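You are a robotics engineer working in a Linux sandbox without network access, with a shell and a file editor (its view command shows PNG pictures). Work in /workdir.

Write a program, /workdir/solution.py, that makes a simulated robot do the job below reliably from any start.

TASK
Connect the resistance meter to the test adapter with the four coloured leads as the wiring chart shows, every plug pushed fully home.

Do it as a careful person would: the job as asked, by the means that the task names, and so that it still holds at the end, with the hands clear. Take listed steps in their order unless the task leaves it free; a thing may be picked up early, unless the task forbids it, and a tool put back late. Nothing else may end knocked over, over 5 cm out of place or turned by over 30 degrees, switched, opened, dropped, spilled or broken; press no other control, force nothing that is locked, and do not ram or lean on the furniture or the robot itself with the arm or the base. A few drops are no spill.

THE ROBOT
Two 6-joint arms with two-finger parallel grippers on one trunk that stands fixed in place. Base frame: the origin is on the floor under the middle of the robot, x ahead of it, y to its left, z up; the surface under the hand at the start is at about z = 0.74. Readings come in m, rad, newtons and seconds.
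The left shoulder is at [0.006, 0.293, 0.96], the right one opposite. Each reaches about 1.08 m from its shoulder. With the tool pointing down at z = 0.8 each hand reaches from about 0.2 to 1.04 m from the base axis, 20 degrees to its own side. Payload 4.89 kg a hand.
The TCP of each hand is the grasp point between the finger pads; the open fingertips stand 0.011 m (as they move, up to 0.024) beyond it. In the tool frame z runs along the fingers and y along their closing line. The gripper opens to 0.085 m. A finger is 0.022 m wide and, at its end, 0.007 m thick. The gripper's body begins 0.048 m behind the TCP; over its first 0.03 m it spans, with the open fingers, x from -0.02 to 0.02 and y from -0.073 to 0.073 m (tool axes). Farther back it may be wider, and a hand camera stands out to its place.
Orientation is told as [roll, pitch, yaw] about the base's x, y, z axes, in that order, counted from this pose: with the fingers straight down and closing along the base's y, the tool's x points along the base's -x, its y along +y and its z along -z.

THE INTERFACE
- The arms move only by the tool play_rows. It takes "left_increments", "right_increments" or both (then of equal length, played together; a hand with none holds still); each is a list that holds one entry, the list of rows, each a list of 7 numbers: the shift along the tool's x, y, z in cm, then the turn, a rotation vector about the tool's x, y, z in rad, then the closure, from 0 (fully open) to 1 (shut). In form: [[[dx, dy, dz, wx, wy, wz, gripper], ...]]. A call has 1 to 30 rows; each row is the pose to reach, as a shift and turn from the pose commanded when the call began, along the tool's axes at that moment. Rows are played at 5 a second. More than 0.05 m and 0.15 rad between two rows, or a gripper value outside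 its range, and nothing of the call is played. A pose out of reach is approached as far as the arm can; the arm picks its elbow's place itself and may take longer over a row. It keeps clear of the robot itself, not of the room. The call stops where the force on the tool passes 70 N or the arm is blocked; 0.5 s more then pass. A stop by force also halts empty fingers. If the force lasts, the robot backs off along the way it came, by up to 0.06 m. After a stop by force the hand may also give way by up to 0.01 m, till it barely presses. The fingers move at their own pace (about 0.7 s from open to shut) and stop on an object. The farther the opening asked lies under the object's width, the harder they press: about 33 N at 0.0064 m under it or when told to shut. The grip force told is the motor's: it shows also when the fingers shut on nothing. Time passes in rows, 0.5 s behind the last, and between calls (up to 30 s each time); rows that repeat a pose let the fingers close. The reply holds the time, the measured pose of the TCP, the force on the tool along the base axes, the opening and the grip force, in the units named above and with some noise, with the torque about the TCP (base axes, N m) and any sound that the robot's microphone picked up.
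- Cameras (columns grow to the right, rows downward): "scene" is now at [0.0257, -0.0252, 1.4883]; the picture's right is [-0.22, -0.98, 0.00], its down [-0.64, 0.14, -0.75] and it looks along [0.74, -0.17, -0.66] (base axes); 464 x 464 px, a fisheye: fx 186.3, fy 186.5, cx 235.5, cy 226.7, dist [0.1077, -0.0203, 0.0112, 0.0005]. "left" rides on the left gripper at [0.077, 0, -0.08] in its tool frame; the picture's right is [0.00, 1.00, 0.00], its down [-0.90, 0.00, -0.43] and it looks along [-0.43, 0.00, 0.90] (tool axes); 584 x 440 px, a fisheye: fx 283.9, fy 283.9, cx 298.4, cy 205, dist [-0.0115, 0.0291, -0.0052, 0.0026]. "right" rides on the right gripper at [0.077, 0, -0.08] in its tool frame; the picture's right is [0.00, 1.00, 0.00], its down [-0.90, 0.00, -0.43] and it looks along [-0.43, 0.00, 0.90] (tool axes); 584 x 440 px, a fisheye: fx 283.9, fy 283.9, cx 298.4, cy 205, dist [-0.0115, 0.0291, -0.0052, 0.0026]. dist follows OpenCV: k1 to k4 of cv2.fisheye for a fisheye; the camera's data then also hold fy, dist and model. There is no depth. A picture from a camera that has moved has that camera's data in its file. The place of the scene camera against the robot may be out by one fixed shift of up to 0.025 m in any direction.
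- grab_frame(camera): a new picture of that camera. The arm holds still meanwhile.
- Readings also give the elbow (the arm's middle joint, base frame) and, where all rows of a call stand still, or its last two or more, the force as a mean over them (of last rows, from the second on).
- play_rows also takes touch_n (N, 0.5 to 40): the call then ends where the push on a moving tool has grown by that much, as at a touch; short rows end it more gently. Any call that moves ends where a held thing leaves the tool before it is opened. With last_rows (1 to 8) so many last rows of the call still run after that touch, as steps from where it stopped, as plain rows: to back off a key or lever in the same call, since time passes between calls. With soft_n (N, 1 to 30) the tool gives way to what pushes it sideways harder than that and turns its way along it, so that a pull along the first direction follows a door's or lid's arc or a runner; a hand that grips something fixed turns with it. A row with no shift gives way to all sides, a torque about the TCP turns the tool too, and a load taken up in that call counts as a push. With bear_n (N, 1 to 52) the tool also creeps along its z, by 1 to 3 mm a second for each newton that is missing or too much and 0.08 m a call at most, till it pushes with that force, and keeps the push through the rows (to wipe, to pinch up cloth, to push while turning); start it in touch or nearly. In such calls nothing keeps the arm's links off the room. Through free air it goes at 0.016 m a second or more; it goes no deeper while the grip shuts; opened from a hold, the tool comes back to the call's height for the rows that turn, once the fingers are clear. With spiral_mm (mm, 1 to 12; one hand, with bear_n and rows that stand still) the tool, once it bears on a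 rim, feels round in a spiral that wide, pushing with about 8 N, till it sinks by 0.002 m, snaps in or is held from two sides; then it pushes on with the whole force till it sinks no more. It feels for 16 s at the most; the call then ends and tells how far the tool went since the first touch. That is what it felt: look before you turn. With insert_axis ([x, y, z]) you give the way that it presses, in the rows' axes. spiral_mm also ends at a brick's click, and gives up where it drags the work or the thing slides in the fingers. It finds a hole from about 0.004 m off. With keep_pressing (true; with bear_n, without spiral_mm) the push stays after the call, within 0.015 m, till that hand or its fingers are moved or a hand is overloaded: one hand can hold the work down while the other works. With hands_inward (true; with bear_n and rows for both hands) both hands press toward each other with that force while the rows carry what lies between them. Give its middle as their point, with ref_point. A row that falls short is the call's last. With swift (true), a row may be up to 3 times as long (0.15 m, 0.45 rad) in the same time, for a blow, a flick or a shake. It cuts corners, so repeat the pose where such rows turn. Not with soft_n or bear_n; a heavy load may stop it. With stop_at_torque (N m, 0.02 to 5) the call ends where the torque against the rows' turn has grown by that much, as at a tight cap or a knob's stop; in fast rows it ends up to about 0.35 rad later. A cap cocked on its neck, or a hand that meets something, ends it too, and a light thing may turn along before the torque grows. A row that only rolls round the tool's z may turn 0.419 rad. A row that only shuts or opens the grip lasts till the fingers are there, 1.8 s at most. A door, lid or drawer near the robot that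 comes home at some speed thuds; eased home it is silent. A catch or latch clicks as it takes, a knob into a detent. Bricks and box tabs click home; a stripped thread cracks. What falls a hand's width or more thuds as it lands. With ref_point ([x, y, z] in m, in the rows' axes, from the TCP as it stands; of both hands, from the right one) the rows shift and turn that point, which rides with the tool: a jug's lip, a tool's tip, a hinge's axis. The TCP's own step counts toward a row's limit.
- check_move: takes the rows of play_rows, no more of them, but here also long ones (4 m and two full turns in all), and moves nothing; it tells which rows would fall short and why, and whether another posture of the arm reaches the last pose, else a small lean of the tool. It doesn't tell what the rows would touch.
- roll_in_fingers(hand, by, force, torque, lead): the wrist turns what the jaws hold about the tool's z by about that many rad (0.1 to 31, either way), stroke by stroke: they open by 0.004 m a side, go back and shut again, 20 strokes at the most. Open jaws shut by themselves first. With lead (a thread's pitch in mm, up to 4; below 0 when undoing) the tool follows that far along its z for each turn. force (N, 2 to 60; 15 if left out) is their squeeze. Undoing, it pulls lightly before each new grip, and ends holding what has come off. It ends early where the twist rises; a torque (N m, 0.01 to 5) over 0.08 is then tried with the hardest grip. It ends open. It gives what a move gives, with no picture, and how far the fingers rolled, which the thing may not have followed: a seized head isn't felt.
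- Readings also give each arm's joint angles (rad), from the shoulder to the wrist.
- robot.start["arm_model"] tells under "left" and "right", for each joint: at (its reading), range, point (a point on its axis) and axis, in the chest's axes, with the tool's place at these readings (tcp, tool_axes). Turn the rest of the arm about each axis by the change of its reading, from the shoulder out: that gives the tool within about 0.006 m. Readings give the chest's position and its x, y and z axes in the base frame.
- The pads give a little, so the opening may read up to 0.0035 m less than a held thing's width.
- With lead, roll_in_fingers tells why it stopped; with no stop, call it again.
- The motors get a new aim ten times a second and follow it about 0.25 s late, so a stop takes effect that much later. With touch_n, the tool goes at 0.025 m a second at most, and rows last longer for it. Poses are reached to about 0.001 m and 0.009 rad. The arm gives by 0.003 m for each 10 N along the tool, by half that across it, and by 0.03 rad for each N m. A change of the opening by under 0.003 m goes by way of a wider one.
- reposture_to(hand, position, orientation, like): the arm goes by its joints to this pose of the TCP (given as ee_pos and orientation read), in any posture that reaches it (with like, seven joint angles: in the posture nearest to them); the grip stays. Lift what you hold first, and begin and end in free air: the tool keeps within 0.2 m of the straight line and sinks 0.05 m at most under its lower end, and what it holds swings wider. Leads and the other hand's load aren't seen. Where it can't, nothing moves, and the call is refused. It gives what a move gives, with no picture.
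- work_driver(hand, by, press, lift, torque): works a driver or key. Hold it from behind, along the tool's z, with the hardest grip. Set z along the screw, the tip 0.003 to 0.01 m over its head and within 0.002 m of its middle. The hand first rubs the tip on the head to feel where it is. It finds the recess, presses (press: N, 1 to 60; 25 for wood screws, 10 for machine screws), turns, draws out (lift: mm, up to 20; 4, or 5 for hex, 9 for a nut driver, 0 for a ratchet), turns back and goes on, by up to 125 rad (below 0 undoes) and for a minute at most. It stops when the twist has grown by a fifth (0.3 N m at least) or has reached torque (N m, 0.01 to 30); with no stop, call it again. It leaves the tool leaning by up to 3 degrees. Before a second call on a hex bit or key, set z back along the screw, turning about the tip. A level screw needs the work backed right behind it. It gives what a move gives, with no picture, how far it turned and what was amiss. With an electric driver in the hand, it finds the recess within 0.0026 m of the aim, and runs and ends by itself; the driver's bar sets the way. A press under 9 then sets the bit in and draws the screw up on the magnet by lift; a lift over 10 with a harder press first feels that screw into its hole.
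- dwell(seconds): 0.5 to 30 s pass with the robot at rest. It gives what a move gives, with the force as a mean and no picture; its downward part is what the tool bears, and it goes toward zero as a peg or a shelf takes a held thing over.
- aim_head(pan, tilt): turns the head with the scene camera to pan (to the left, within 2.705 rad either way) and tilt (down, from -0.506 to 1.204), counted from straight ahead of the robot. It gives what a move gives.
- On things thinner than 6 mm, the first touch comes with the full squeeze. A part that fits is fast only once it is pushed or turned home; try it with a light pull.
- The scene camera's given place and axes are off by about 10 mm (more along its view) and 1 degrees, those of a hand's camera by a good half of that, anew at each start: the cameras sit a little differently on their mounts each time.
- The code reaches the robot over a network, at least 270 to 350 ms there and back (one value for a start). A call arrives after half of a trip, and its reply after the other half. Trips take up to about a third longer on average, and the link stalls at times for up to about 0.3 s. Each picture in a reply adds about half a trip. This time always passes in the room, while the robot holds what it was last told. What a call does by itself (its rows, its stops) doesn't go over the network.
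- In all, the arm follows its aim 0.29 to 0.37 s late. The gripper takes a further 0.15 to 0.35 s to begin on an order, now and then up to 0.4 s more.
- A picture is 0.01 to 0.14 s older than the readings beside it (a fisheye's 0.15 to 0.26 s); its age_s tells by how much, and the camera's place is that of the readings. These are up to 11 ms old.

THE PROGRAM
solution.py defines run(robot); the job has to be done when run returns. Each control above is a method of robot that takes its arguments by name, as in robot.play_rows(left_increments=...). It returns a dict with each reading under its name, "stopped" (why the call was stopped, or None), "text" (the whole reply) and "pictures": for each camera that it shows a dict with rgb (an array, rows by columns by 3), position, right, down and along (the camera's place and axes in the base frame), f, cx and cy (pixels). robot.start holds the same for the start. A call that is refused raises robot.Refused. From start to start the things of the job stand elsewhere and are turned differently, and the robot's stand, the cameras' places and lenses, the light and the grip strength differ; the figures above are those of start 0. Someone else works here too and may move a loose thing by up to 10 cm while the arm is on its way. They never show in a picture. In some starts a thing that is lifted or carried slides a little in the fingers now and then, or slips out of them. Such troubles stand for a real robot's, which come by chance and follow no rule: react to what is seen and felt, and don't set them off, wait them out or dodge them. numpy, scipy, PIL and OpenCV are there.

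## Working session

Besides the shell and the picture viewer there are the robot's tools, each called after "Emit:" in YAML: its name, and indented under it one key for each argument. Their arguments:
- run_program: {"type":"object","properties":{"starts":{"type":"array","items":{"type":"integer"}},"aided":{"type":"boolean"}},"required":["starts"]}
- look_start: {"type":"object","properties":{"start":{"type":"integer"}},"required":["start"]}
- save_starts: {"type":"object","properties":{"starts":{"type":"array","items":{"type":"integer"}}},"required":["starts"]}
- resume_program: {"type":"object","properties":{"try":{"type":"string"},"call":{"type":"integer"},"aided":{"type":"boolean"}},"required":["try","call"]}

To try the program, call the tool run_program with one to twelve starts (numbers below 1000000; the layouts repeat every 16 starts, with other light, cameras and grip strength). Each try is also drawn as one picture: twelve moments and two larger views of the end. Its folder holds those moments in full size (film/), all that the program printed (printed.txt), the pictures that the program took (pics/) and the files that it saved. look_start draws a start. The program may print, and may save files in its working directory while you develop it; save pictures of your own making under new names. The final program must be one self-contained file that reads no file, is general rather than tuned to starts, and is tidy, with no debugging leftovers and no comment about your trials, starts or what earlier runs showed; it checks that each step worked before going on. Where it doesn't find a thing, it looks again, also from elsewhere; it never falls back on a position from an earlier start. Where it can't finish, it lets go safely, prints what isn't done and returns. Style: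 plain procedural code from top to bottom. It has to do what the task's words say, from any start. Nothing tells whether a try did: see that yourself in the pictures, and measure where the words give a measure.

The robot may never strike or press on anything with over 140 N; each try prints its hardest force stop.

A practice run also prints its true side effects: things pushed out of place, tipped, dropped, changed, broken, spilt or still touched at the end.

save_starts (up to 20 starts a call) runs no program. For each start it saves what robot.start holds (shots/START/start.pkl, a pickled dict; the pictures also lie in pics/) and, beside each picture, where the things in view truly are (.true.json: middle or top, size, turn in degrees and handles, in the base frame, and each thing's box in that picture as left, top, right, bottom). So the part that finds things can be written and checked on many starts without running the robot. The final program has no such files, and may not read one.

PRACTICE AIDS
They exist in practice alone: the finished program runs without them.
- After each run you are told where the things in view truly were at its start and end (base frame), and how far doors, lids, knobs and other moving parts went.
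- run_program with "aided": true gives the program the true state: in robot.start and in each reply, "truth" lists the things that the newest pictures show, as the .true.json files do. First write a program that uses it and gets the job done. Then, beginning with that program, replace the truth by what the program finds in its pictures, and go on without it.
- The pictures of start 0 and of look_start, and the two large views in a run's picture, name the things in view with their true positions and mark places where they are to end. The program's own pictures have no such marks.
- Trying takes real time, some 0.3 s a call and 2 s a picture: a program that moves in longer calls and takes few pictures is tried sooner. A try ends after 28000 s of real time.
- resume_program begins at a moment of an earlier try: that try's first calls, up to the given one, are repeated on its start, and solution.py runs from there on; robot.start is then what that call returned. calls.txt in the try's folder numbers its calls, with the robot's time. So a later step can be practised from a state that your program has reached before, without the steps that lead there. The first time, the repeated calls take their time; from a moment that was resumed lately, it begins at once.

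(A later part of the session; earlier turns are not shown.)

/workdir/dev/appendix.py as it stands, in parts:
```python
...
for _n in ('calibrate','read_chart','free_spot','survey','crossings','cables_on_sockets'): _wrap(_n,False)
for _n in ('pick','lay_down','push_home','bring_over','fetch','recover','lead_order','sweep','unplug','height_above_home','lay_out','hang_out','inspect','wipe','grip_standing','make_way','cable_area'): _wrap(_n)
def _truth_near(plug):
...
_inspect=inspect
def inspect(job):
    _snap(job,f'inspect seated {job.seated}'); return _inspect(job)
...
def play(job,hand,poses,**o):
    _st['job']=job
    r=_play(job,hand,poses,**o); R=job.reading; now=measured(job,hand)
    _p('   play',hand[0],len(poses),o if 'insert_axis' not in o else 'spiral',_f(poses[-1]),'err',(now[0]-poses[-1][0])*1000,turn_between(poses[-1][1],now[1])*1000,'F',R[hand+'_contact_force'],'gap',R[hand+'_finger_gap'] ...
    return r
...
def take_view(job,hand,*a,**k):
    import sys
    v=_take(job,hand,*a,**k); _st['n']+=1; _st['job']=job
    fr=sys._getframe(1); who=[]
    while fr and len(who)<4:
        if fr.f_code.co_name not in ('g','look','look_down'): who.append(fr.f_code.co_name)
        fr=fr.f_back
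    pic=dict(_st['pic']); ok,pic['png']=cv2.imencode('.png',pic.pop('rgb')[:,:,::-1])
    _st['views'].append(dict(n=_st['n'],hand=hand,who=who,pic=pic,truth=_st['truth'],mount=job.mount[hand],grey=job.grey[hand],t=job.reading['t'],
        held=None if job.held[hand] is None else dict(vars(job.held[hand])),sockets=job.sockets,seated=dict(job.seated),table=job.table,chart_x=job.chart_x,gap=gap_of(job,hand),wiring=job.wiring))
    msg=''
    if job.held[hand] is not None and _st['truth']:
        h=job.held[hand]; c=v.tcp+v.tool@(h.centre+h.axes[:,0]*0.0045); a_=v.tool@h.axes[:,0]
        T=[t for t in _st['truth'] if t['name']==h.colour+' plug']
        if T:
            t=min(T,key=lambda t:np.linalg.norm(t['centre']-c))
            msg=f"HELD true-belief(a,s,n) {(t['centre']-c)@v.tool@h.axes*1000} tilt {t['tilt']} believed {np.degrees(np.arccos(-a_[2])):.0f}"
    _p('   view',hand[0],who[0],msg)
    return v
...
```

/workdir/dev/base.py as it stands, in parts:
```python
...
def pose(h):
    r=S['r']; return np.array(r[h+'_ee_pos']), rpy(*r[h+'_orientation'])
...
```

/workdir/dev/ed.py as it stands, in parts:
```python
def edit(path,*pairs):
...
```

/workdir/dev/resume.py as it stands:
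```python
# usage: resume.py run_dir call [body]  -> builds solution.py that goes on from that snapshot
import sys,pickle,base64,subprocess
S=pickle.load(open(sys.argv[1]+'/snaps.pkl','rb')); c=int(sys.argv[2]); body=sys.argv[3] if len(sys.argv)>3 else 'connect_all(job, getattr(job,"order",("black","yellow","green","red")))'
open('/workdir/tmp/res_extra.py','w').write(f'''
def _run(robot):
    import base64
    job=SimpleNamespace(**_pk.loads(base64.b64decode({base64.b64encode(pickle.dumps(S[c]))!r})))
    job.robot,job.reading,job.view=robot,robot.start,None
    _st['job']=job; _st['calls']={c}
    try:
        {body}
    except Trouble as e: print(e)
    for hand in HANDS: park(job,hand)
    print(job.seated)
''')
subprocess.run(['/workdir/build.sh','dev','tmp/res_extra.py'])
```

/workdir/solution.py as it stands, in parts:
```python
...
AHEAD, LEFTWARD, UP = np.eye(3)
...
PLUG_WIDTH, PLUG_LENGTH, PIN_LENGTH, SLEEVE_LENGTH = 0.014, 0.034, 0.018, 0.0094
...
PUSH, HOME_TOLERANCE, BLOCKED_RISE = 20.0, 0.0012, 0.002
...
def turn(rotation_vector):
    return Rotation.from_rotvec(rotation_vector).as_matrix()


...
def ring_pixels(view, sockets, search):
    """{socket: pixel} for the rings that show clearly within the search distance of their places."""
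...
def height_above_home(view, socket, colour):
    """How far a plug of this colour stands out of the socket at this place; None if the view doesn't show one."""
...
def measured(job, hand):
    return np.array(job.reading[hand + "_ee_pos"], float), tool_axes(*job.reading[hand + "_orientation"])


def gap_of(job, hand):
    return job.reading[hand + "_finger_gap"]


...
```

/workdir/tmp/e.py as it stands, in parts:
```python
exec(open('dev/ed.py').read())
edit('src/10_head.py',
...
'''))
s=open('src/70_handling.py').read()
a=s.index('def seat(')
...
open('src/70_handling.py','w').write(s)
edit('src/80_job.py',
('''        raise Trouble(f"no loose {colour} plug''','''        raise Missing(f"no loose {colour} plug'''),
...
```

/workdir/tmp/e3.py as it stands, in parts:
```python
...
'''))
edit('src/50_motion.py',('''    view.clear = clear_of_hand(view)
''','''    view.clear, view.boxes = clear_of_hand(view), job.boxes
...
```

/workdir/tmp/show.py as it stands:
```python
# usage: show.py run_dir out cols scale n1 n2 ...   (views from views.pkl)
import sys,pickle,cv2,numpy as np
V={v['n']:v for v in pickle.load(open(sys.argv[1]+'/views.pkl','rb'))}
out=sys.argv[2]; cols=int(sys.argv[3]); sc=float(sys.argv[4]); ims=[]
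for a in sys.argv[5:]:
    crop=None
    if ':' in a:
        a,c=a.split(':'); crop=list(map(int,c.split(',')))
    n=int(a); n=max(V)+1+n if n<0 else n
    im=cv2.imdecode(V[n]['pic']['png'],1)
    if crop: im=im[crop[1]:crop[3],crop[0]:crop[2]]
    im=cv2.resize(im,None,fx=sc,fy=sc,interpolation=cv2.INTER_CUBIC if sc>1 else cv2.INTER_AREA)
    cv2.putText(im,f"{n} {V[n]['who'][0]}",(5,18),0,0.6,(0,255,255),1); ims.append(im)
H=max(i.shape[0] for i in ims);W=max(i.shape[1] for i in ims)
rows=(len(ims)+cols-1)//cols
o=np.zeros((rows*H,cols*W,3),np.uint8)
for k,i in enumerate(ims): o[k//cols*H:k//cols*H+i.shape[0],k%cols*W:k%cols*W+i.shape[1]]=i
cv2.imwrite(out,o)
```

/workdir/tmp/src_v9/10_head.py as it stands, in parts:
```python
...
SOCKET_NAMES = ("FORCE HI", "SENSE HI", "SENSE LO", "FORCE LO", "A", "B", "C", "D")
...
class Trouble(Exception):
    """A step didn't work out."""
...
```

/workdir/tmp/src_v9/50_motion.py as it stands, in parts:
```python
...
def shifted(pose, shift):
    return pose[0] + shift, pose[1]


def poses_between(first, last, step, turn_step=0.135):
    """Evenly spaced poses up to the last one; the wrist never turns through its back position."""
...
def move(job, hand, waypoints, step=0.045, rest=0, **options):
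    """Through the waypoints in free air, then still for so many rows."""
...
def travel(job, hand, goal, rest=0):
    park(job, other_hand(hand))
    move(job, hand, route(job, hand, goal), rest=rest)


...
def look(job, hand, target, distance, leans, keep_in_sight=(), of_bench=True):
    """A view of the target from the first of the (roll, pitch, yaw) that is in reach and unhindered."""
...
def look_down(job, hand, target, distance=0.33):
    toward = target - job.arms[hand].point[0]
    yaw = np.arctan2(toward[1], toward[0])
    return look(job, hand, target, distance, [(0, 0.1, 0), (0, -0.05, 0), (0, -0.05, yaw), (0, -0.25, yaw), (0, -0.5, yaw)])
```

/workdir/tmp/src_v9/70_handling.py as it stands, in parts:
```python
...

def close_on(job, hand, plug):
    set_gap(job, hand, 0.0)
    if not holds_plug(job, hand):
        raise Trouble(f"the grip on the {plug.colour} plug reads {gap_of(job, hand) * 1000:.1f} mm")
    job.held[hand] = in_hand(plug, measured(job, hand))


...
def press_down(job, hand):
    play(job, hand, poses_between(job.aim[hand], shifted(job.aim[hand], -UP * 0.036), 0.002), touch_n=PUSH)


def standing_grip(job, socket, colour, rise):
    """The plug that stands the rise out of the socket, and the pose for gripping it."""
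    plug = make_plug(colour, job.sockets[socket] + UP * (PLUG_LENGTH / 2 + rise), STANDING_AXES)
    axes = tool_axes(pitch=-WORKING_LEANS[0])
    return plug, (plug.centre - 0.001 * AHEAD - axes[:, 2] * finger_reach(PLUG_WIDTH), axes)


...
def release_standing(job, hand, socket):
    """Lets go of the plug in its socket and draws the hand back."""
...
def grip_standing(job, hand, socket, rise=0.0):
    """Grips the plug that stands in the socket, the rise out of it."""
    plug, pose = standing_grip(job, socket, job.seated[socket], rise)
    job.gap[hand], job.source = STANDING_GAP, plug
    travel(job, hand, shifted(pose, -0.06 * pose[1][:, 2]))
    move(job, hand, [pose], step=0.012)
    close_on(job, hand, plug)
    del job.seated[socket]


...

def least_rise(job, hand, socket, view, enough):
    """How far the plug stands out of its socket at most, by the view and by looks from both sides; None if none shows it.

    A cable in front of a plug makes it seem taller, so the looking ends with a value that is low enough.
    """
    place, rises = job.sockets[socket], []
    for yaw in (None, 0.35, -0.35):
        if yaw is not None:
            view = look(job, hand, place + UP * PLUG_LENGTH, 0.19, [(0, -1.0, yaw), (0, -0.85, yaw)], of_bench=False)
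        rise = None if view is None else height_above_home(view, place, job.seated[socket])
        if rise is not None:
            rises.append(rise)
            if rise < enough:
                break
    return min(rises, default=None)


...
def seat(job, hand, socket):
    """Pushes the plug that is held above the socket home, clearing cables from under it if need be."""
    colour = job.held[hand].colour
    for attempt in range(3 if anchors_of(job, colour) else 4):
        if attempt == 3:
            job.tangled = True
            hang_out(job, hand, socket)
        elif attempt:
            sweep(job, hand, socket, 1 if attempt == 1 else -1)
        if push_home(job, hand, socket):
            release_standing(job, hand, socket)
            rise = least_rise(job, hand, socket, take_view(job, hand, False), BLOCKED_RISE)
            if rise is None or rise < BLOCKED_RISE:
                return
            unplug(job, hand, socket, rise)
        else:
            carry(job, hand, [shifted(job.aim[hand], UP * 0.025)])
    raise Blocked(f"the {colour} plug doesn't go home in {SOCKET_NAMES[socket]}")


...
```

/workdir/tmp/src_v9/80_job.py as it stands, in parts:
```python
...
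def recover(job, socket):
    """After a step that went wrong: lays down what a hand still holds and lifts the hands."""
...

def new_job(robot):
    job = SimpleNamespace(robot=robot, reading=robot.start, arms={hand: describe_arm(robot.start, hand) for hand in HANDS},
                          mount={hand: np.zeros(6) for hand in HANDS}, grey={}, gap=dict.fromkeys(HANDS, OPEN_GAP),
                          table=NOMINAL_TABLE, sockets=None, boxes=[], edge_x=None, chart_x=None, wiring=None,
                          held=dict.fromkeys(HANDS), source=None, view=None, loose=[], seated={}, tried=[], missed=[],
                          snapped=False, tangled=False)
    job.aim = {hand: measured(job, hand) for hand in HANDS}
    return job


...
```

```bash
cd /workdir && cat src/60_survey.py; sed -n 1,128p src/40_plugs.py
```

```text
# ---------------------------------------------------------------- getting to know the bench

def set_sockets(job, sockets):
    job.sockets = sockets
    job.table = (sockets[:4, 2].mean() - METER_HEIGHT + sockets[4:, 2].mean() - ADAPTER_HEIGHT) / 2
    job.boxes = [box_block(sockets[:4], METER_HEIGHT), box_block(sockets[4:], ADAPTER_HEIGHT)]
    job.edge_x = sockets[:, 0].mean() - BENCH_FRONT
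    job.chart_x = sockets[:, 0].max() + 0.27


def locate_sockets(job):
    """Finds the sockets and calibrates the right camera on them, from several sides."""
    for x, y in ((0.8, -0.25), (0.8, -0.4), (0.8, -0.1), (0.7, -0.25), (0.9, -0.25), (0.75, -0.55), (0.75, 0.05)):
        view = look_down(job, "right", np.array([x, y, job.table]), 0.36)
        sockets = None if view is None else find_sockets(view)
        if sockets is None:
            continue
        set_sockets(job, sockets)
        meter, adapter, both = sockets[:4].mean(axis=0), sockets[4:].mean(axis=0), sockets.mean(axis=0)
        views = [view]
        for target, distance, roll, pitch, yaw in ((adapter, 0.21, 0, 0, -0.8), (adapter, 0.2, 0, -0.6, 0),
                                                   (meter, 0.2, 0, -0.6, 0.5), (meter, 0.21, 0, 0, 0.9),
                                                   (both, 0.25, 0.35, -0.1, 0)):
            views.append(look(job, "right", target, distance, [(roll, pitch - more, yaw) for more in (0, 0.15, 0.3)]))
        mount, sockets, misfit = calibrate([view for view in views if view is not None], sockets, False)
        if misfit < 0.8:
            job.mount["right"] = mount
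            set_sockets(job, sockets)
            return
    raise Trouble("the sockets were not found")


def calibrate_left(job):
    """Calibrates the left camera on the meter's sockets."""
    views = []
    for distance in (0.23, 0.27):
        for pitch, yaw in ((-0.25, 0.3), (-0.7, -0.4), (-0.2, -1.0)):
            views.append(look(job, "left", job.sockets[:3].mean(axis=0), distance,
                              [(0, pitch - more, yaw) for more in (0, 0.15, 0.3)]))
        mount, _, misfit = calibrate([view for view in views if view is not None], job.sockets, True)
        if misfit < 1.2:
            job.mount["left"] = mount
            return
    raise Trouble("the left camera doesn't see the meter's sockets")


def read_wiring(job):
    """{colour: (meter socket, adapter socket)} from the chart behind the boxes."""
    for aside, back in ((0, 0.45), (0.12, 0.45), (-0.12, 0.45), (0, 0.55), (0.25, 0.5), (-0.25, 0.5)):
        middle = job.sockets.mean(axis=0) + [0.3, aside, 0.18]
        view = look(job, "right", middle, back, [(0, -1.25, 0), (0, -1.1, 0)])
        chart = None if view is None else read_chart(view, middle)
        if chart is not None:
            job.chart_x = chart[1]
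            return chart[0]
    raise Trouble("the wiring chart could not be read")


# ---------------------------------------------------------------- finding loose plugs

def nearer_hand(job, point):
    return min(HANDS, key=lambda hand: np.linalg.norm(point - job.arms[hand].point[0]))


def anchors_of(job, colour):
    """The places of the sockets that hold a plug of this colour."""
    return [job.sockets[socket] for socket in job.seated if job.seated[socket] == colour]


def in_sight(job, view, point):
    return (sample(view.clear, project(view, point)[None])[0] > 0.5
            and clearance(np.linspace(point, view.eye, 60), job.boxes) > 0)


def on_bench(job, point):
    """Whether the point is over the bench, and not down in the slot between the boxes."""
    in_slot = all(block_distance(point, box) < 0.035 for box in job.boxes) and point[2] < job.table + 0.03
    return (job.edge_x - 0.01 < point[0] < job.chart_x - 0.04 and not in_slot
            and abs(point[1] - job.sockets[:, 1].mean()) < BENCH_HALF_WIDTH)


def loose_plugs_in(job, view, colour):
    """What looks like a loose plug of this colour on the bench or on a box, the best fit first."""
    plugs = []
    standing = [anchor + UP * PLUG_LENGTH / 2 for anchor in anchors_of(job, colour)]
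    for level in (job.table, job.sockets[0, 2], job.sockets[4, 2]):
        def possible(point):
            line = unit(point - view.eye)
            return (abs(support_under(job, point) - level) < 0.003 and on_bench(job, point) and in_sight(job, view, point)
                    and all(np.linalg.norm(np.cross(other - view.eye, line)) > 0.014 for other in standing))

        plugs += spot_plugs(view, colour, level, possible)
    return sorted(plugs, key=lambda plug: plug.misfit)


def note_plugs(job, view):
    """Brings the list of loose plugs up to date with what the view shows."""
    job.loose = [plug for plug in job.loose if not in_sight(job, view, plug.centre)
                 or sample(view.maps[plug.colour], project(view, plug.centre)[None])[0] > 0.2]
    for colour in COLOURS:
        left_over = 2 - len(anchors_of(job, colour))
        if left_over:
            fresh = [plug for plug in loose_plugs_in(job, view, colour) if plug.misfit < GOOD_FIT][:left_over]
            old = [plug for plug in job.loose if plug.colour == colour
                   and all(np.linalg.norm(plug.centre - new.centre) > 0.015 for new in fresh)]
            job.loose = [plug for plug in job.loose if plug.colour != colour] + (fresh + old)[:left_over]


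def search_points(job):
    """Places to look at that together cover the bench."""
    middle = job.sockets.mean(axis=0)
    return [np.array([middle[0] + x, middle[1] + y, job.table]) for x in (0, 0.16) for y in (0.4, 0, -0.35, 0.22, -0.5)]


def side_of(job, colour):
    """1 if the lead's loose plugs lie left of the boxes' middle, -1 if right of it, 0 if none is known."""
    return np.sign(sum(plug.centre[1] - job.sockets[:, 1].mean() for plug in job.loose if plug.colour == colour))


def lead_of(job, socket):
    return next(colour for colour in COLOURS if socket in job.wiring[colour])


def survey(job):
    """Looks over the bench till all eight plugs are seen. Returns which lead is in the way of which neighbour."""
    over = dict.fromkeys(product(COLOURS, COLOURS), 0)
    for point in search_points(job):
        hand = nearer_hand(job, point)
        view = look_down(job, hand, point, 0.36) if len(job.loose) < 8 else None
        if view is not None:
            note_plugs(job, view)
            for socket, colour in cables_on_sockets(view, job.sockets):
                over[colour, lead_of(job, socket)] = 3
    for hand, side in zip(HANDS, (-1, 1)):
        loops = [plug.centre - 0.17 * plug.axes[:, 0] for plug in job.loose if side_of(job, plug.colour) == side]
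        view = look_down(job, hand, np.mean(loops, axis=0), 0.3) if len(loops) > 2 else None
        for upper, lower in [] if view is None else crossings(view, job.table):
            over[upper, lower] += 1
    return {pair: votes * (side_of(job, pair[0]) == side_of(job, pair[1])) for pair, votes in over.items()}


def measure_plug(job, hand, wide, rough):
    """The plug's full pose from the wide view and a close one from a side; None if it isn't a loose plug."""
    yaw = (np.arctan2(rough.axes[1, 0], rough.axes[0, 0]) + np.pi / 2) % np.pi - np.pi / 2
    side = 1 if (wide.eye - rough.centre) @ heading(yaw + np.pi / 2) > 0 else -1
    corners = placed(BODY_CORNERS[::3], (rough.centre + UP * 0.002, rough.axes))
    for rolls in ((0.5, -0.55), (-0.3, 0.2)):
        leans = [(side * roll, pitch, yaw) for pitch in (0.1, -0.1, -0.35) for roll in rolls]
        leans += [(0, -0.45, yaw), (0, -0.45, 0), (0, -0.7, 0), (0, 0, yaw), (0, -0.2, 0)]
        close = look(job, hand, rough.centre, 0.2, leans, corners) or look(job, hand, rough.centre, 0.27, leans, [rough.centre])
        plug = None if close is None else pose_of_plug([wide, close], rough)
        if plug is not None and any(np.linalg.norm(plug.centre - UP * PLUG_LENGTH / 2 - anchor) < 0.012
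                                    for anchor in anchors_of(job, plug.colour)):
            return None
        if plug is not None or rough.misfit > GOOD_FIT:
            return plug
    return rough if rough.misfit < GOOD_FIT / 2 and not misses_at(job, rough) else None


def find_plug(job, colour, socket):
    """A wide view and a loose plug of this colour in it; of two, the one on the socket's side of the lead."""
    side = np.sign(job.sockets[socket, 1] - job.sockets[list(job.wiring[colour]), 1].mean())
    known = sorted((plug.centre for plug in job.loose if plug.colour == colour), key=lambda point: -side * point[1])
    anchors = anchors_of(job, colour)
    last = (known + anchors + [job.sockets[socket]])[0]
    points = [point for point in search_points(job) if all(np.linalg.norm(point - anchor) < 0.6 for anchor in anchors)]
    points = [point + 0.03 * AHEAD for point in known] + sorted(points, key=lambda point: np.linalg.norm(point - last))
    doubtful = []
    for point in points[:1] + points:
        hand = "right" if socket >= 4 and point[1] < job.sockets[0, 1] + 0.15 else nearer_hand(job, point)
        wide = look_down(job, hand, point)
        if wide is None:
            continue
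        note_plugs(job, wide)
        plugs = loose_plugs_in(job, wide, colour)
        likely = [plug for plug in plugs if plug.misfit < GOOD_FIT][:2]
        for rough in likely if anchors else sorted(likely, key=lambda plug: -side * plug.centre[1]):
            plug = measure_plug(job, hand, wide, rough)
            if plug is not None:
                yield wide, plug
        doubtful += [(hand, wide, plug) for plug in plugs if plug.misfit >= GOOD_FIT]
    for hand, wide, rough in sorted(doubtful, key=lambda seen: seen[2].misfit)[:4]:
        plug = measure_plug(job, hand, wide, rough)
        if plug is not None:
            yield wide, plug


# ---------------------------------------------------------------- plugs in pictures

BODY_CORNERS = np.array([(np.array([PLUG_LENGTH, PLUG_WIDTH, PLUG_WIDTH]) / 2 - bevel) * [a, s, n]
                         for a in (-1, 1) for s in (-1, 1) for n in (-1, 1) for bevel in 0.0021 * (1 - np.eye(3))])
PIN_TIP = np.array([PLUG_LENGTH / 2 + PIN_LENGTH, 0, 0])
STANDING_AXES = np.column_stack([-UP, -LEFTWARD, -AHEAD])
GOOD_FIT = 0.22


def make_plug(colour, centre, axes):
    """A plug by the middle of its body and its axes: toward the pin's tip, sideways, and the third."""
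    return SimpleNamespace(colour=colour, centre=np.array(centre, float), axes=axes, misfit=0.0)


def lying_axes(angle):
    return np.column_stack([heading(angle), heading(angle + np.pi / 2), UP])


def depth_inside(view, centre, axes, pixels, cable=0.0):
    """How many pixels each pixel lies inside the outline of a plug's body, its sleeve and a length of cable."""
    corners = project(view, centre + BODY_CORNERS @ axes.T)
    hull = corners[cv2.convexHull(corners.astype(np.float32), returnPoints=False)[:, 0]]
    edges = np.roll(hull, -1, axis=0) - hull
    inward = edges[:, ::-1] * [-1, 1] / np.maximum(np.linalg.norm(edges, axis=1, keepdims=True), 1e-9)
    body = (pixels @ inward.T - (hull * inward).sum(axis=1)).min(axis=1)
    length = SLEEVE_LENGTH + cable
    root, end = project(view, centre - np.outer([PLUG_LENGTH / 2, PLUG_LENGTH / 2 + length], axes[:, 0]))
    share = np.clip((pixels - root) @ (end - root) / max((end - root) @ (end - root), 1e-9), 0, 1)
    radius = np.interp(share * length, [0, SLEEVE_LENGTH + 0.001, SLEEVE_LENGTH + 0.003], [0.0049, 0.0025, 0.0016])
    scale = view.focal[0] / np.linalg.norm(centre - view.eye)
    return np.maximum(body, radius * scale - np.linalg.norm(pixels - root - np.outer(share, end - root), axis=1))


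def silhouette(view, centre, axes, pixels):
    return ramp(depth_inside(view, centre, axes, pixels, 0.015), -1.4, 1.4)


def colour_bounds(view, plug):
    """The least and the most that each pixel may have of the plug's colour.

    Black gets its leeway only on the open bench: the grey brackets of the boxes would pass for plugs.
    """
    if plug.colour == "black" and clearance(plug.centre[None], view.boxes) > 0.024:
        return view.maps["surely black"], view.maps["maybe black"]
    return view.maps[plug.colour], view.maps[plug.colour]


def fit_plug(views, plug, free):
    """The plug moved to fit its colour in the views; free picks from x, y, z and the three turns."""
    for margin in (0.009, 0.004):
        patches = []
        for view in views:
            scale = view.focal[0] / np.linalg.norm(plug.centre - view.eye)
            half, stride = int(0.045 * scale), 1 + (scale > 1900)
            pixels = np.round(project(view, plug.centre)) + np.mgrid[-half:half:stride, -half:half:stride].reshape(2, -1).T
            pixels = pixels[depth_inside(view, plug.centre, plug.axes, pixels) > -margin * scale]
            shown = sample(view.clear, pixels) > 0.5
            if shown.mean() < 0.85:
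                plug = make_plug(plug.colour, plug.centre, plug.axes)
                plug.misfit = np.inf
                return plug
            pixels = pixels[shown]
            area = PLUG_LENGTH * PLUG_WIDTH * (scale / stride) ** 2
            patches.append((view, pixels, [sample(bound, pixels) for bound in colour_bounds(view, plug)], area))

        def moved(x):
            change = np.zeros(6)
            change[free] = x
            return plug.centre + change[:3] * 0.001, turn(change[3:] * 0.05) @ plug.axes

        def misfit(x):
            centre, axes = moved(x)
            shapes = [(silhouette(view, centre, axes, pixels), seen, area) for view, pixels, seen, area in patches]
            return np.concatenate([(shape - np.clip(shape, *seen)) / np.sqrt(area) for shape, seen, area in shapes])

        fit = least_squares(lambda x: misfit(x - 1), np.ones(len(free)), diff_step=0.02, max_nfev=25, ftol=1e-3)
        plug = make_plug(plug.colour, *moved(fit.x - 1))
        plug.misfit = 2 * fit.cost / len(views)
    return plug


def spot_plugs(view, colour, height, possible):
    """Plugs of one colour that seem to lie on a level, at places that pass the test."""
    grid = level_grid(on_level(view, view.centre - [0, 40], height + 0.009), 0.24, 0.36, 0.001)
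    blobs = (sample(view.maps[colour] * view.clear, project(view, grid)) > 0.5).astype(np.uint8)
    blobs = cv2.morphologyEx(blobs, cv2.MORPH_CLOSE, np.ones((3, 3), np.uint8))
    blobs = cv2.morphologyEx(blobs, cv2.MORPH_OPEN, cv2.getStructuringElement(cv2.MORPH_ELLIPSE, (11, 11)))
    count, labels = cv2.connectedComponents(blobs)
    found = []
    for label in range(1, count):
        points = grid[labels == label][:, :2]
        if not 220 < len(points) < 2200:
            continue
        long, short = np.linalg.svd(points - points.mean(axis=0), full_matrices=False)[2]
        angle = np.arctan2(long[1], long[0])
        shifts = [0 * long] + ([] if len(points) < 1000 else [short * 0.008, -short * 0.008, long * 0.016, -long * 0.016])
        for shift in shifts:
            centre = np.append(points.mean(axis=0) + shift, height + PLUG_WIDTH / 2)
            if possible(centre):
                fits = [fit_plug([view], make_plug(colour, centre, lying_axes(angle + half)), [0, 1, 5]) for half in (0, np.pi)]
                found.append(min(fits, key=lambda plug: plug.misfit))
    plugs = []
    for plug in sorted(found, key=lambda plug: plug.misfit):
        if (plug.misfit < 0.7 and possible(plug.centre)
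                and all(np.linalg.norm(plug.centre - other.centre) > 0.012 for other in plugs)):
            plugs.append(plug)
    return plugs


def pose_of_plug(views, rough):
    """The pose that fits two views, from a rough one that lies flat; None if no plug fits them."""
    def best_fit(starts, free):
        return min((fit_plug(views, plug, free) for plug in starts), key=lambda plug: plug.misfit)

    both_ways = [rough.axes, turn(np.pi * UP) @ rough.axes]
    flat = best_fit([make_plug(rough.colour, rough.centre, axes) for axes in both_ways], [0, 1, 5])
    starts = [flat]
    if flat.misfit > GOOD_FIT:
        line = (views[0].eye - rough.centre) / (views[0].eye - rough.centre)[2]
        starts += [make_plug(rough.colour, rough.centre + line * rise, axes @ turn([0, pitch, 0]))
                   for axes in both_ways for rise in (0.012, 0.03) for pitch in (0.1, 0.9)]
    free = best_fit(starts, [0, 1, 2, 3, 4, 5])
    sunk = placed(BODY_CORNERS, (free.centre, free.axes))[:, 2].min() < rough.centre[2] - PLUG_WIDTH / 2 - 0.0025
    best = flat if sunk or flat.misfit < 1.3 * free.misfit + 0.01 else free
    return best if best.misfit < GOOD_FIT + 0.06 else None


def coverage(rgb, rough):
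```

```bash
cd /workdir && cat > tmp/e10.py <<'EOF'
exec(open('dev/ed.py').read())
s=open('src/80_job.py').read()
a=s.index('def inspect(job):'); b=s.index('def new_job(robot):')
new='''def doubtful_sockets(job):
    """The sockets whose plugs don't show home from two sides at least. Notes plugs that have come out."""
    doubtful = set()
    for four in (range(4), range(4, 8)):
        middle = job.sockets[four].mean(axis=0)
        view = look_down(job, "right", middle, 0.25)
        for socket in [] if view is None else ring_pixels(view, job.sockets, 0.002):
            job.seated.pop(socket, None)
        views = [look_from_front(job, "right", middle, 0.2, yaw) for yaw in (-0.35, 0, 0.35)]
        for socket in set(four) & set(job.seated):
            rises = [height_above_home(view, job.sockets[socket], job.seated[socket]) for view in views if view is not None]
            if sum(rise is not None and rise < HOME_TOLERANCE for rise in rises) < 2:
                doubtful.add(socket)
    return doubtful & set(job.seated)


def inspect(job):
    """Pushes plugs in once more that may stand high, and looks again after that: a tugged cable lifts its plug."""
    pushed = set()
    while doubtful := doubtful_sockets(job) - pushed:
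        for socket in sorted(doubtful):
            try:
                grip_standing(job, "right", socket)
                press_down(job, "right")
                release_standing(job, "right", socket)
            except Trouble as trouble:
                print(trouble)
                recover(job, socket)
        pushed |= doubtful


'''
open('src/80_job.py','w').write(s[:a]+new+s[b:])
edit('src/70_handling.py',
('''def least_rise(job, hand, socket, view, enough):
    """How far the plug stands out of its socket at most, by the view and by looks from both sides; None if none shows it.

    A cable in front of a plug makes it seem taller, so the looking ends with a value that is low enough.
    """
    place, rises = job.sockets[socket], []
    for yaw in (None, 0.35, -0.35):
        if yaw is not None:
            view = look(job, hand, place + UP * PLUG_LENGTH, 0.19, [(0, -1.0, yaw), (0, -0.85, yaw)], of_bench=False)
        rise = None if view is None else height_above_home(view, place, job.seated[socket])
        if rise is not None:
            rises.append(rise)
            if rise < enough:
                break
    return min(rises, default=None)
''','''def least_rise(job, hand, socket):
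    """How far the plug stands out of its socket at most, as seen from here and from both sides; None if it isn't seen.

    A cable in front of a plug makes it seem taller, so the looking ends with a value that is low enough.
    """
    place, rises = job.sockets[socket], []
    for yaw in (None, 0.35, -0.35):
        view = take_view(job, hand, of_bench=False) if yaw is None else look_from_front(job, hand, place, 0.19, yaw)
        rise = None if view is None else height_above_home(view, place, job.seated[socket])
        if rise is not None:
            rises.append(rise)
            if rise < BLOCKED_RISE:
                break
    return min(rises, default=None)
'''),
('rise = least_rise(job, hand, socket, take_view(job, hand, False), BLOCKED_RISE)','rise = least_rise(job, hand, socket)'),
('''    move(job, hand, [pose], step=0.012)
    close_on''','''    move(job, hand, [pose], step=0.012, touch_n=15.0)
    close_on'''))
s=open('src/50_motion.py').read().rstrip('\n')+'''


def look_from_front(job, hand, socket, distance, yaw):
    """A low view of the plugs that stand at and around a socket's place."""
    return look(job, hand, socket + UP * PLUG_LENGTH, distance, [(0, -1.0, yaw), (0, -0.85, yaw)], of_bench=False)


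'''
open('src/50_motion.py','w').write(s)
EOF
python3 tmp/e10.py && python3 --version && cat build.sh && sed -i "s/'g','look','look_down'/'g','look','look_down','look_from_front','<listcomp>'/" dev/appendix.py && sed -i "s/'lay_out','hang_out','inspect'/'lay_out','hang_out','doubtful_sockets','inspect'/" dev/appendix.py && python3 dev/resume.py runs/023_start82 258 'inspect(job)' && python3 -c "import ast;ast.parse(open('solution.py').read())"
```

```text
Python 3.13.15
#!/bin/bash
cd /workdir; cat src/*.py > solution.py; [ "$1" = final ] || cat dev/appendix.py $2 >> solution.py; python3 -m py_compile solution.py && wc -l solution.py
1703 solution.py
```

```bash
cd /workdir && cat > tmp/e10b.py <<'EOF'
exec(open('dev/ed.py').read())
edit('src/70_handling.py',
('''    travel(job, hand, shifted(pose, -0.06 * pose[1][:, 2]))
    move(job, hand, [pose], step=0.012, touch_n=15.0)
''','''    before = shifted(pose, -0.06 * pose[1][:, 2])
    travel(job, hand, before)
    if play(job, hand, poses_between(before, pose, 0.012), touch_n=15.0):
        move(job, hand, [before], step=0.025)
        raise Trouble(f"the fingers met something on their way to the plug in {SOCKET_NAMES[socket]}")
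'''))
EOF
python3 tmp/e10b.py && python3 dev/resume.py runs/023_start82 258 'inspect(job)'
```

```text
1706 solution.py
```

Emit:
resume_program:
  try: "023_start82"
  call: 258

```text
start 82: the program ran to its end; ended at 803 s after 60 calls; force stops 0; side effects: none; picture: runs/024_start82/film.png
truly, at the start (base frame, m): red lead middle [0.809, -0.524, 0.742]; red plug middle [0.66, -0.486, 0.747], turned -63.0 degrees; red plug middle [0.687, -0.537, 0.747], turned -63.0 degrees; yellow lead middle [0.807, 0.115, 0.743]; yellow plug middle [0.657, 0.135, 0.747], turned -86.0 degrees; yellow plug middle [0.661, 0.077, 0.747], turned -86.0 degrees; green lead middle [0.791, -0.667, 0.743]; green plug middle [0.642, -0.637, 0.747], turned -90.0 degrees; green plug middle [0.642, -0.695, 0.747], turned -90.0 degrees; black lead middle [0.848, -0.015, 0.743]; black plug middle [0.728, -0.046, 0.747], turned -91.0 degrees; black plug middle [0.728, -0.104, 0.747], turned -91.0 degrees
truly, at the end (base frame, m): red lead middle [0.8, -0.311, 0.84]; red plug middle [0.805, -0.099, 0.809], turned -92.0 degrees; red plug middle [0.805, -0.416, 0.8], turned -91.0 degrees; yellow lead middle [0.879, -0.235, 0.818]; yellow plug middle [0.805, -0.143, 0.809], turned -90.0 degrees; yellow plug middle [0.805, -0.329, 0.799], turned 0.0 degrees; green lead middle [0.836, -0.332, 0.819]; green plug middle [0.805, -0.187, 0.809], turned -180.0 degrees; green plug middle [0.805, -0.461, 0.799], turned -91.0 degrees; black lead middle [0.771, -0.252, 0.794]; black plug middle [0.805, -0.231, 0.809], turned -90.0 degrees; black plug middle [0.805, -0.373, 0.799], turned -49.0 degrees
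{1: 'yellow', 4: 'yellow', 7: 'green', 0: 'red', 2: 'green', 3: 'black', 5: 'black', 6: 'red'}
```

```bash
cd /workdir; grep -v "play r [0-9]* {} " runs/024_start82/log.txt | cut -c1-230
```

```text
[ 676.2 v0 c258] ===== inspect seated {3: 'black', 5: 'black', 1: 'yellow', 4: 'yellow', 7: 'green', 2: 'green', 6: 'red', 0: 'red'}
[ 679.2 v1 c260]    view r doubtful_sockets 
[ 683.2 v2 c262]    view r doubtful_sockets 
[ 685.8 v3 c264]    view r doubtful_sockets 
[ 688.3 v4 c266]    view r doubtful_sockets 
[ 688.3 v4 c266] height_above_home ([804.8 -98.7 795.5], red) -> 0.0004 
[ 688.3 v4 c266] height_above_home ([804.8 -98.7 795.5], red) -> 0.0006 
[ 688.3 v4 c266] height_above_home ([804.8 -98.7 795.5], red) -> 0.0003 
[ 688.3 v4 c266] height_above_home ([ 804.8 -142.7  795.5], yellow) -> 0.0007 
[ 688.3 v4 c266] height_above_home ([ 804.8 -142.7  795.5], yellow) -> 0.0012 
[ 688.3 v4 c266] height_above_home ([ 804.8 -142.7  795.5], yellow) -> 0.0008 
[ 688.3 v4 c266] height_above_home ([ 804.9 -186.7  795.5], green) -> 0.0021 
[ 688.3 v4 c266] height_above_home ([ 804.9 -186.7  795.5], green) -> 0.0013 
[ 688.3 v4 c266] height_above_home ([ 804.9 -186.7  795.5], green) -> 0.0005 
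[ 688.3 v4 c266] height_above_home ([ 804.9 -230.7  795.5], black) -> 0.0013 
[ 688.3 v4 c266] height_above_home ([ 804.9 -230.7  795.5], black) -> 0.0140 
[ 688.3 v4 c266] height_above_home ([ 804.9 -230.7  795.5], black) -> 0.0039 
[ 694.6 v5 c268]    view r doubtful_sockets 
[ 698.5 v6 c270]    view r doubtful_sockets 
[ 701.0 v7 c272]    view r doubtful_sockets 
[ 703.5 v8 c274]    view r doubtful_sockets 
[ 703.5 v8 c274] height_above_home ([ 805.  -328.7  785.5], yellow) -> 0.0007 
[ 703.5 v8 c274] height_above_home ([ 805.  -328.7  785.5], yellow) -> 0.0003 
[ 703.5 v8 c274] height_above_home ([ 805.  -328.7  785.5], yellow) -> 0.0009 
[ 703.5 v8 c274] height_above_home ([ 805.  -372.7  785.5], black) -> 0.0023 
[ 703.5 v8 c274] height_above_home ([ 805.  -372.7  785.5], black) -> 0.0014 
[ 703.5 v8 c274] height_above_home ([ 805.  -372.7  785.5], black) -> -0.0003 
[ 703.5 v8 c274] height_above_home ([ 805.  -416.6  785.5], red) -> 0.0005 
[ 703.5 v8 c274] height_above_home ([ 805.  -416.6  785.5], red) -> 0.0014 
[ 703.5 v8 c274] height_above_home ([ 805.  -416.6  785.5], red) -> 0.0023 
[ 703.5 v8 c274] height_above_home ([ 805.  -460.5  785.5], green) -> -0.0003 
[ 703.5 v8 c274] height_above_home ([ 805.  -460.5  785.5], green) -> 0.0020 
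[ 703.5 v8 c274] height_above_home ([ 805.  -460.5  785.5], green) -> -0.0003 
[ 703.5 v8 c274] doubtful_sockets () -> {2, 3, 5, 6} cpu 5.0
[ 711.5 v8 c276]    play r 5 {'touch_n': 15.0} ([ 786.5 -186.7  829.8], rpy[  0. -45.   0.]) err [ 1.   0.1 -1.1] [ -0.9   8.4 -10. ] F [-0.6, -0.8, 0.9] gap 0.0256  
[ 713.5 v8 c277] grip_standing (right, 2) -> None 
[ 716.0 v8 c278]    play r 19 {'touch_n': 20.0} ([ 786.5 -186.7  793.8], rpy[  0. -45.   0.]) err [ 0.4 -0.3 35.4] [-1.9  5.4 -5. ] F [-2.4, 0.2, 2.1] gap 0.0139 row 8 (right hand): touch 
[ 724.8 v8 c282]    play r 5 {'touch_n': 15.0} ([ 786.6 -230.7  829.8], rpy[  0. -45.   0.]) err [ 1.   1.3 -0.8] [-0.  10.4 -7.1] F [1.0, -0.2, -0.7] gap 0.0269  
[ 727.0 v8 c283] grip_standing (right, 3) -> None 
[ 729.4 v8 c284]    play r 19 {'touch_n': 20.0} ([ 786.6 -230.7  793.8], rpy[  0. -45.   0.]) err [ 0.6 -0.1 35.1] [-3.3 -3.6  0.7] F [0.1, -0.9, 2.9] gap 0.0138 row 7 (right hand): touch 
[ 738.8 v8 c288]    play r 5 {'touch_n': 15.0} ([ 786.7 -372.7  819.8], rpy[  0. -45.   0.]) err [-1.8  0.4  1. ] [ 0.6  6.4 -1.4] F [-0.9, -0.7, 2.4] gap 0.0257  
[ 740.7 v8 c289] grip_standing (right, 5) -> None 
[ 743.2 v8 c290]    play r 19 {'touch_n': 20.0} ([ 786.7 -372.7  783.8], rpy[  0. -45.   0.]) err [-1.7  0.4 36.4] [ 5.6 -3.6 -1.4] F [-2.0, -1.2, 2.9] gap 0.0197 row 8 (right hand): touch 
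[ 752.5 v8 c294]    play r 5 {'touch_n': 15.0} ([ 786.7 -416.6  819.8], rpy[  0. -45.   0.]) err [ 1.2 -0.5 -0.3] [ 6.  10.4 -0. ] F [-3.1, -0.5, 2.6] gap 0.0265  
[ 754.6 v8 c295] grip_standing (right, 6) -> None 
[ 757.2 v8 c296]    play r 19 {'touch_n': 20.0} ([ 786.7 -416.6  783.8], rpy[  0. -45.   0.]) err [ 2.7 -0.7 36.8] [ 3.6 -5.6 -1.4] F [0.8, 0.1, 3.6] gap 0.0146 row 9 (right hand): touch 
[ 764.0 v9 c300]    view r doubtful_sockets 
[ 768.1 v10 c302]    view r doubtful_sockets 
[ 770.7 v11 c304]    view r doubtful_sockets 
[ 773.2 v12 c306]    view r doubtful_sockets 
[ 773.2 v12 c306] height_above_home ([804.8 -98.7 795.5], red) -> 0.0001 
[ 773.2 v12 c306] height_above_home ([804.8 -98.7 795.5], red) -> 0.0000 
[ 773.2 v12 c306] height_above_home ([804.8 -98.7 795.5], red) -> 0.0001 
[ 773.2 v12 c306] height_above_home ([ 804.8 -142.7  795.5], yellow) -> 0.0005 
[ 773.2 v12 c306] height_above_home ([ 804.8 -142.7  795.5], yellow) -> 0.0004 
[ 773.2 v12 c306] height_above_home ([ 804.8 -142.7  795.5], yellow) -> 0.0009 
[ 773.2 v12 c306] height_above_home ([ 804.9 -186.7  795.5], green) -> 0.0003 
[ 773.2 v12 c306] height_above_home ([ 804.9 -186.7  795.5], green) -> -0.0004 
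[ 773.2 v12 c306] height_above_home ([ 804.9 -186.7  795.5], green) -> -0.0006 
[ 773.2 v12 c306] height_above_home ([ 804.9 -230.7  795.5], black) -> 0.0010 
[ 773.2 v12 c306] height_above_home ([ 804.9 -230.7  795.5], black) -> 0.0001 
[ 773.2 v12 c306] height_above_home ([ 804.9 -230.7  795.5], black) -> 0.0043 
[ 779.6 v13 c308]    view r doubtful_sockets 
[ 783.6 v14 c310]    view r doubtful_sockets 
[ 786.1 v15 c312]    view r doubtful_sockets 
[ 788.7 v16 c314]    view r doubtful_sockets 
[ 788.7 v16 c314] height_above_home ([ 805.  -328.7  785.5], yellow) -> 0.0004 
[ 788.7 v16 c314] height_above_home ([ 805.  -328.7  785.5], yellow) -> 0.0000 
[ 788.7 v16 c314] height_above_home ([ 805.  -328.7  785.5], yellow) -> 0.0009 
[ 788.7 v16 c314] height_above_home ([ 805.  -372.7  785.5], black) -> None 
[ 788.7 v16 c314] height_above_home ([ 805.  -372.7  785.5], black) -> 0.0077 
[ 788.7 v16 c314] height_above_home ([ 805.  -372.7  785.5], black) -> -0.0004 
[ 788.7 v16 c314] height_above_home ([ 805.  -416.6  785.5], red) -> 0.0018 
[ 788.7 v16 c314] height_above_home ([ 805.  -416.6  785.5], red) -> 0.0072 
[ 788.7 v16 c314] height_above_home ([ 805.  -416.6  785.5], red) -> 0.0033 
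[ 788.7 v16 c314] height_above_home ([ 805.  -460.5  785.5], green) -> 0.0003 
[ 788.7 v16 c314] height_above_home ([ 805.  -460.5  785.5], green) -> -0.0001 
[ 788.7 v16 c314] height_above_home ([ 805.  -460.5  785.5], green) -> 0.0035 
[ 788.7 v16 c314] doubtful_sockets () -> {5, 6} cpu 5.6
[ 788.7 v16 c314] inspect () -> None cpu 10.8
[ 798.1 v17 c317]    view r run 
[ 798.1 v17 c317] END {1: 'yellow', 4: 'yellow', 7: 'green', 0: 'red', 2: 'green', 3: 'black', 5: 'black', 6: 'red'}
```

```bash
cd /workdir && python3 tmp/show.py runs/024_start82 tmp/a.png 3 2.0 6:150,20,450,220 7:150,20,450,220 8:150,20,450,220 14:150,20,450,220 15:150,20,450,220 16:150,20,450,220
```

```text
(no output)
```

View /workdir/tmp/a.png

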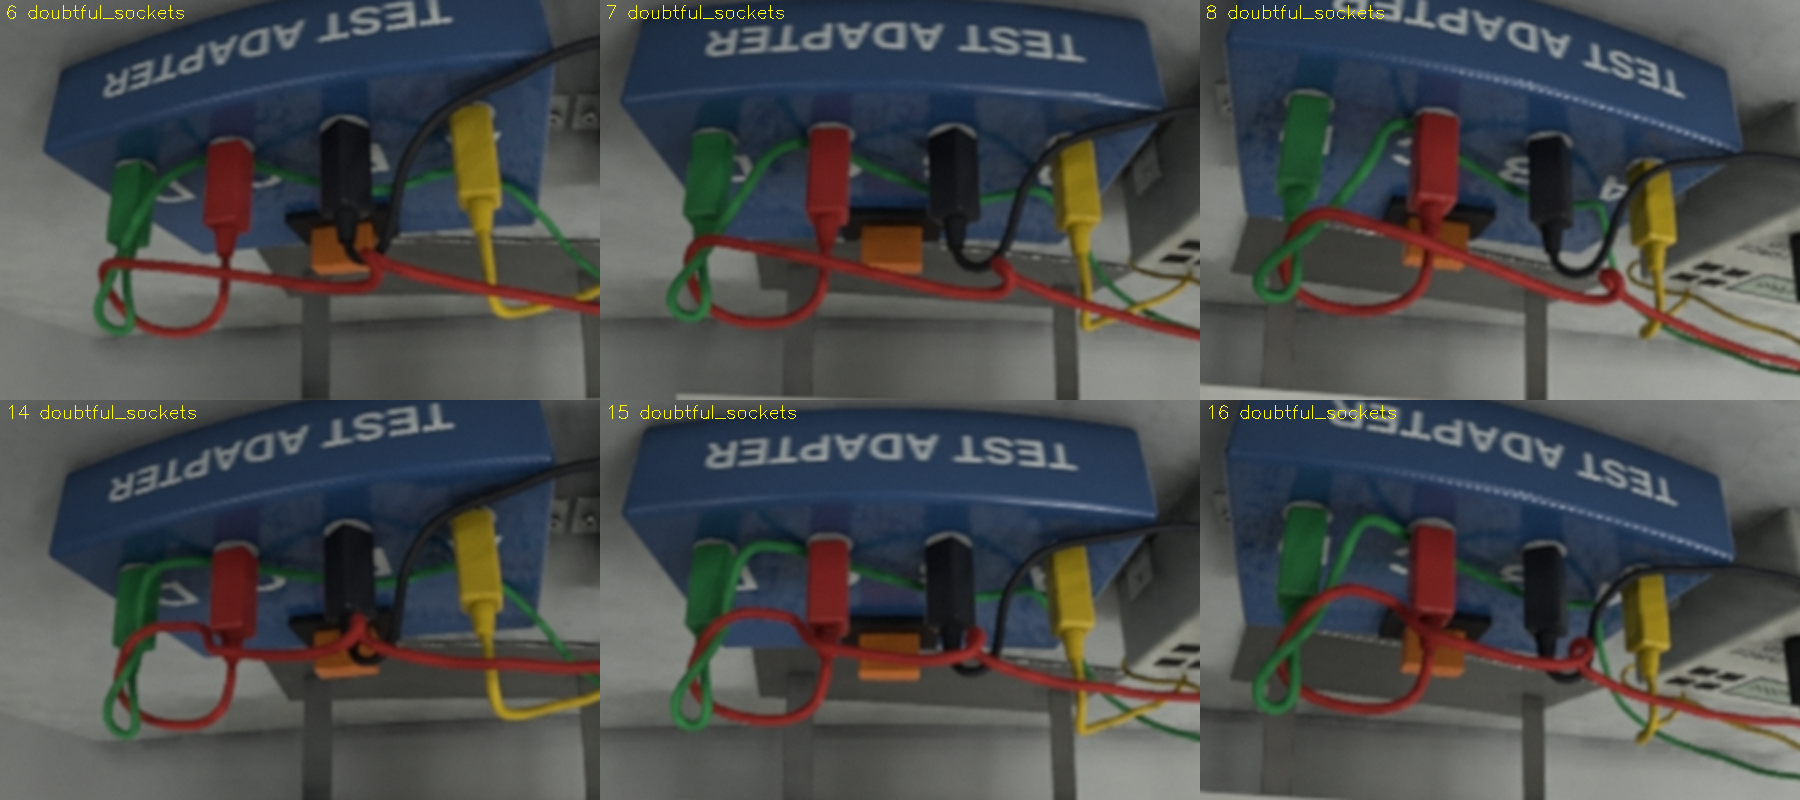

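```bash
cd /workdir && cat > tmp/body.py <<'EOF'
def _T(job,what):
    look_from_front(job,"right",job.sockets[6],0.19,0.0)
    print(what,[(t['name'][0],np.round(np.array(t['centre'])*1000,1).tolist(),t.get('tilt')) for t in _st['truth'] if 'plug' in t['name'] and t['centre'][1]<-0.39])
def _test(job):
    _T(job,'start')
    for mode in ('plain','hold','twist'):
        grip_standing(job,'right',6)
        z0=measured(job,'right')[0][2]
        press_down(job,'right')
        z1=measured(job,'right')[0][2]
        if mode!='plain':
            p=shifted(job.aim['right'],-UP*0.005)
            def tw(a):
                R=turn(UP*a); c=job.sockets[6]
                return c+R@(p[0]-c),R@p[1]
            poses=[p]*8 if mode=='hold' else [p,p]+[tw(a) for a in (0.1,0.2,0.2,0.1,0,-0.1,-0.2,-0.2,-0.1,0,0,0)]
            play(job,'right',poses)
            print('F',job.reading['right_contact_force'],(measured(job,'right')[0][2]-z0)*1000)
            play(job,'right',[shifted(p,UP*0.004)]*2)
        print(mode,(z1-z0)*1000,(measured(job,'right')[0][2]-z0)*1000)
        release_standing(job,'right',6)
        _T(job,mode)
EOF
python3 dev/resume.py runs/023_start82 258 '_test(job)' && cat tmp/body.py >> solution.py
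```

```text
1706 solution.py
```

Emit:
resume_program:
  try: "023_start82"
  call: 258
  aided: true

```text
start 82: the program ran to its end; ended at 750 s after 34 calls; force stops 0; side effects: none; picture: runs/025_start82/film.png
truly, at the start (base frame, m): red lead middle [0.809, -0.524, 0.742]; red plug middle [0.66, -0.486, 0.747], turned -63.0 degrees; red plug middle [0.687, -0.537, 0.747], turned -63.0 degrees; yellow lead middle [0.807, 0.115, 0.743]; yellow plug middle [0.657, 0.135, 0.747], turned -86.0 degrees; yellow plug middle [0.661, 0.077, 0.747], turned -86.0 degrees; green lead middle [0.791, -0.667, 0.743]; green plug middle [0.642, -0.637, 0.747], turned -90.0 degrees; green plug middle [0.642, -0.695, 0.747], turned -90.0 degrees; black lead middle [0.848, -0.015, 0.743]; black plug middle [0.728, -0.046, 0.747], turned -91.0 degrees; black plug middle [0.728, -0.104, 0.747], turned -91.0 degrees
truly, at the end (base frame, m): red lead middle [0.801, -0.31, 0.845]; red plug middle [0.805, -0.099, 0.809], turned -92.0 degrees; red plug middle [0.805, -0.417, 0.799], turned -91.0 degrees; yellow lead middle [0.879, -0.235, 0.818]; yellow plug middle [0.805, -0.143, 0.809], turned -90.0 degrees; yellow plug middle [0.805, -0.329, 0.799], turned 0.0 degrees; green lead middle [0.837, -0.332, 0.819]; green plug middle [0.805, -0.187, 0.809], turned 179.0 degrees; green plug middle [0.805, -0.461, 0.799], turned -91.0 degrees; black lead middle [0.766, -0.251, 0.796]; black plug middle [0.805, -0.231, 0.809], turned -89.0 degrees; black plug middle [0.805, -0.373, 0.799], turned -48.0 degrees
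start [('r', [805.0, -417.0, 799.0], 1), ('g', [805.0, -461.0, 799.0], 1)]
plain 1.0000000000000009 1.0000000000000009
plain [('r', [805.0, -417.0, 801.0], 0), ('g', [805.0, -461.0, 799.0], 0)]
F [-2.3, -1.6, 12.3] -3.0000000000000027
hold -3.0000000000000027 -2.9000000000000137
hold [('r', [805.0, -417.0, 799.0], 0), ('g', [805.0, -461.0, 799.0], 1)]
F [0.3, -2.5, 13.4] -0.39999999999995595
twist -0.39999999999995595 -0.29999999999996696
twist [('r', [805.0, -417.0, 799.0], 0), ('g', [805.0, -461.0, 799.0], 0)]
{3: 'black', 5: 'black', 1: 'yellow', 4: 'yellow', 7: 'green', 2: 'green', 0: 'red', 6: 'red'}
```

```bash
cd /workdir && cat > tmp/e10c.py <<'EOF'
exec(open('dev/ed.py').read())
edit('src/70_handling.py',
('''def standing_grip(job, socket, colour, rise):''','''def press_and_stay(job, hand):
    """Pushes the plug down and keeps leaning on it, since a hand that gives way after a touch can lift it again."""
    press_down(job, hand)
    play(job, hand, [shifted(job.aim[hand], -UP * 0.005)] * 2)


def standing_grip(job, socket, colour, rise):'''),
('''    close_on(job, hand, plug)
    press_down(job, hand)
    return job.snapped''','''    close_on(job, hand, plug)
    press_and_stay(job, hand)
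    return job.snapped'''))
edit('src/80_job.py',
('''                press_down(job, "right")''','''                press_and_stay(job, "right")'''),
('''"""The sockets whose plugs don't show home from two sides at least. Notes plugs that have come out."""''','''"""The sockets whose plugs don't show home from any of three sides. Notes plugs that have come out."""'''),
('''            if sum(rise is not None and rise < HOME_TOLERANCE for rise in rises) < 2:''','''            if not any(rise is not None and rise < HOME_TOLERANCE for rise in rises):'''))
EOF
python3 tmp/e10c.py && cat > tmp/body.py <<'EOF'
def _T(job,what):
    look_from_front(job,"right",job.sockets[5],0.22,0.0)
    print(what,[(t['name'][0],round(t['centre'][2]*1000)) for t in sorted(_st['truth'],key=lambda t:-t['centre'][1]) if 'plug' in t['name']])
def _test(job):
    _T(job,'start')
    for s in (7,6,5,4,7,6,3):
        grip_standing(job,'right',s)
        z0=measured(job,'right')[0][2]
        press_and_stay(job,'right')
        print(s,'F',job.reading['right_contact_force'],round((measured(job,'right')[0][2]-z0)*1000,1),gap_of(job,'right'))
        release_standing(job,'right',s)
        _T(job,s)
    inspect(job)
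    _T(job,'end')
EOF
python3 dev/resume.py runs/023_start82 258 '_test(job)' && cat tmp/body.py >> solution.py
```

```text
1712 solution.py
```

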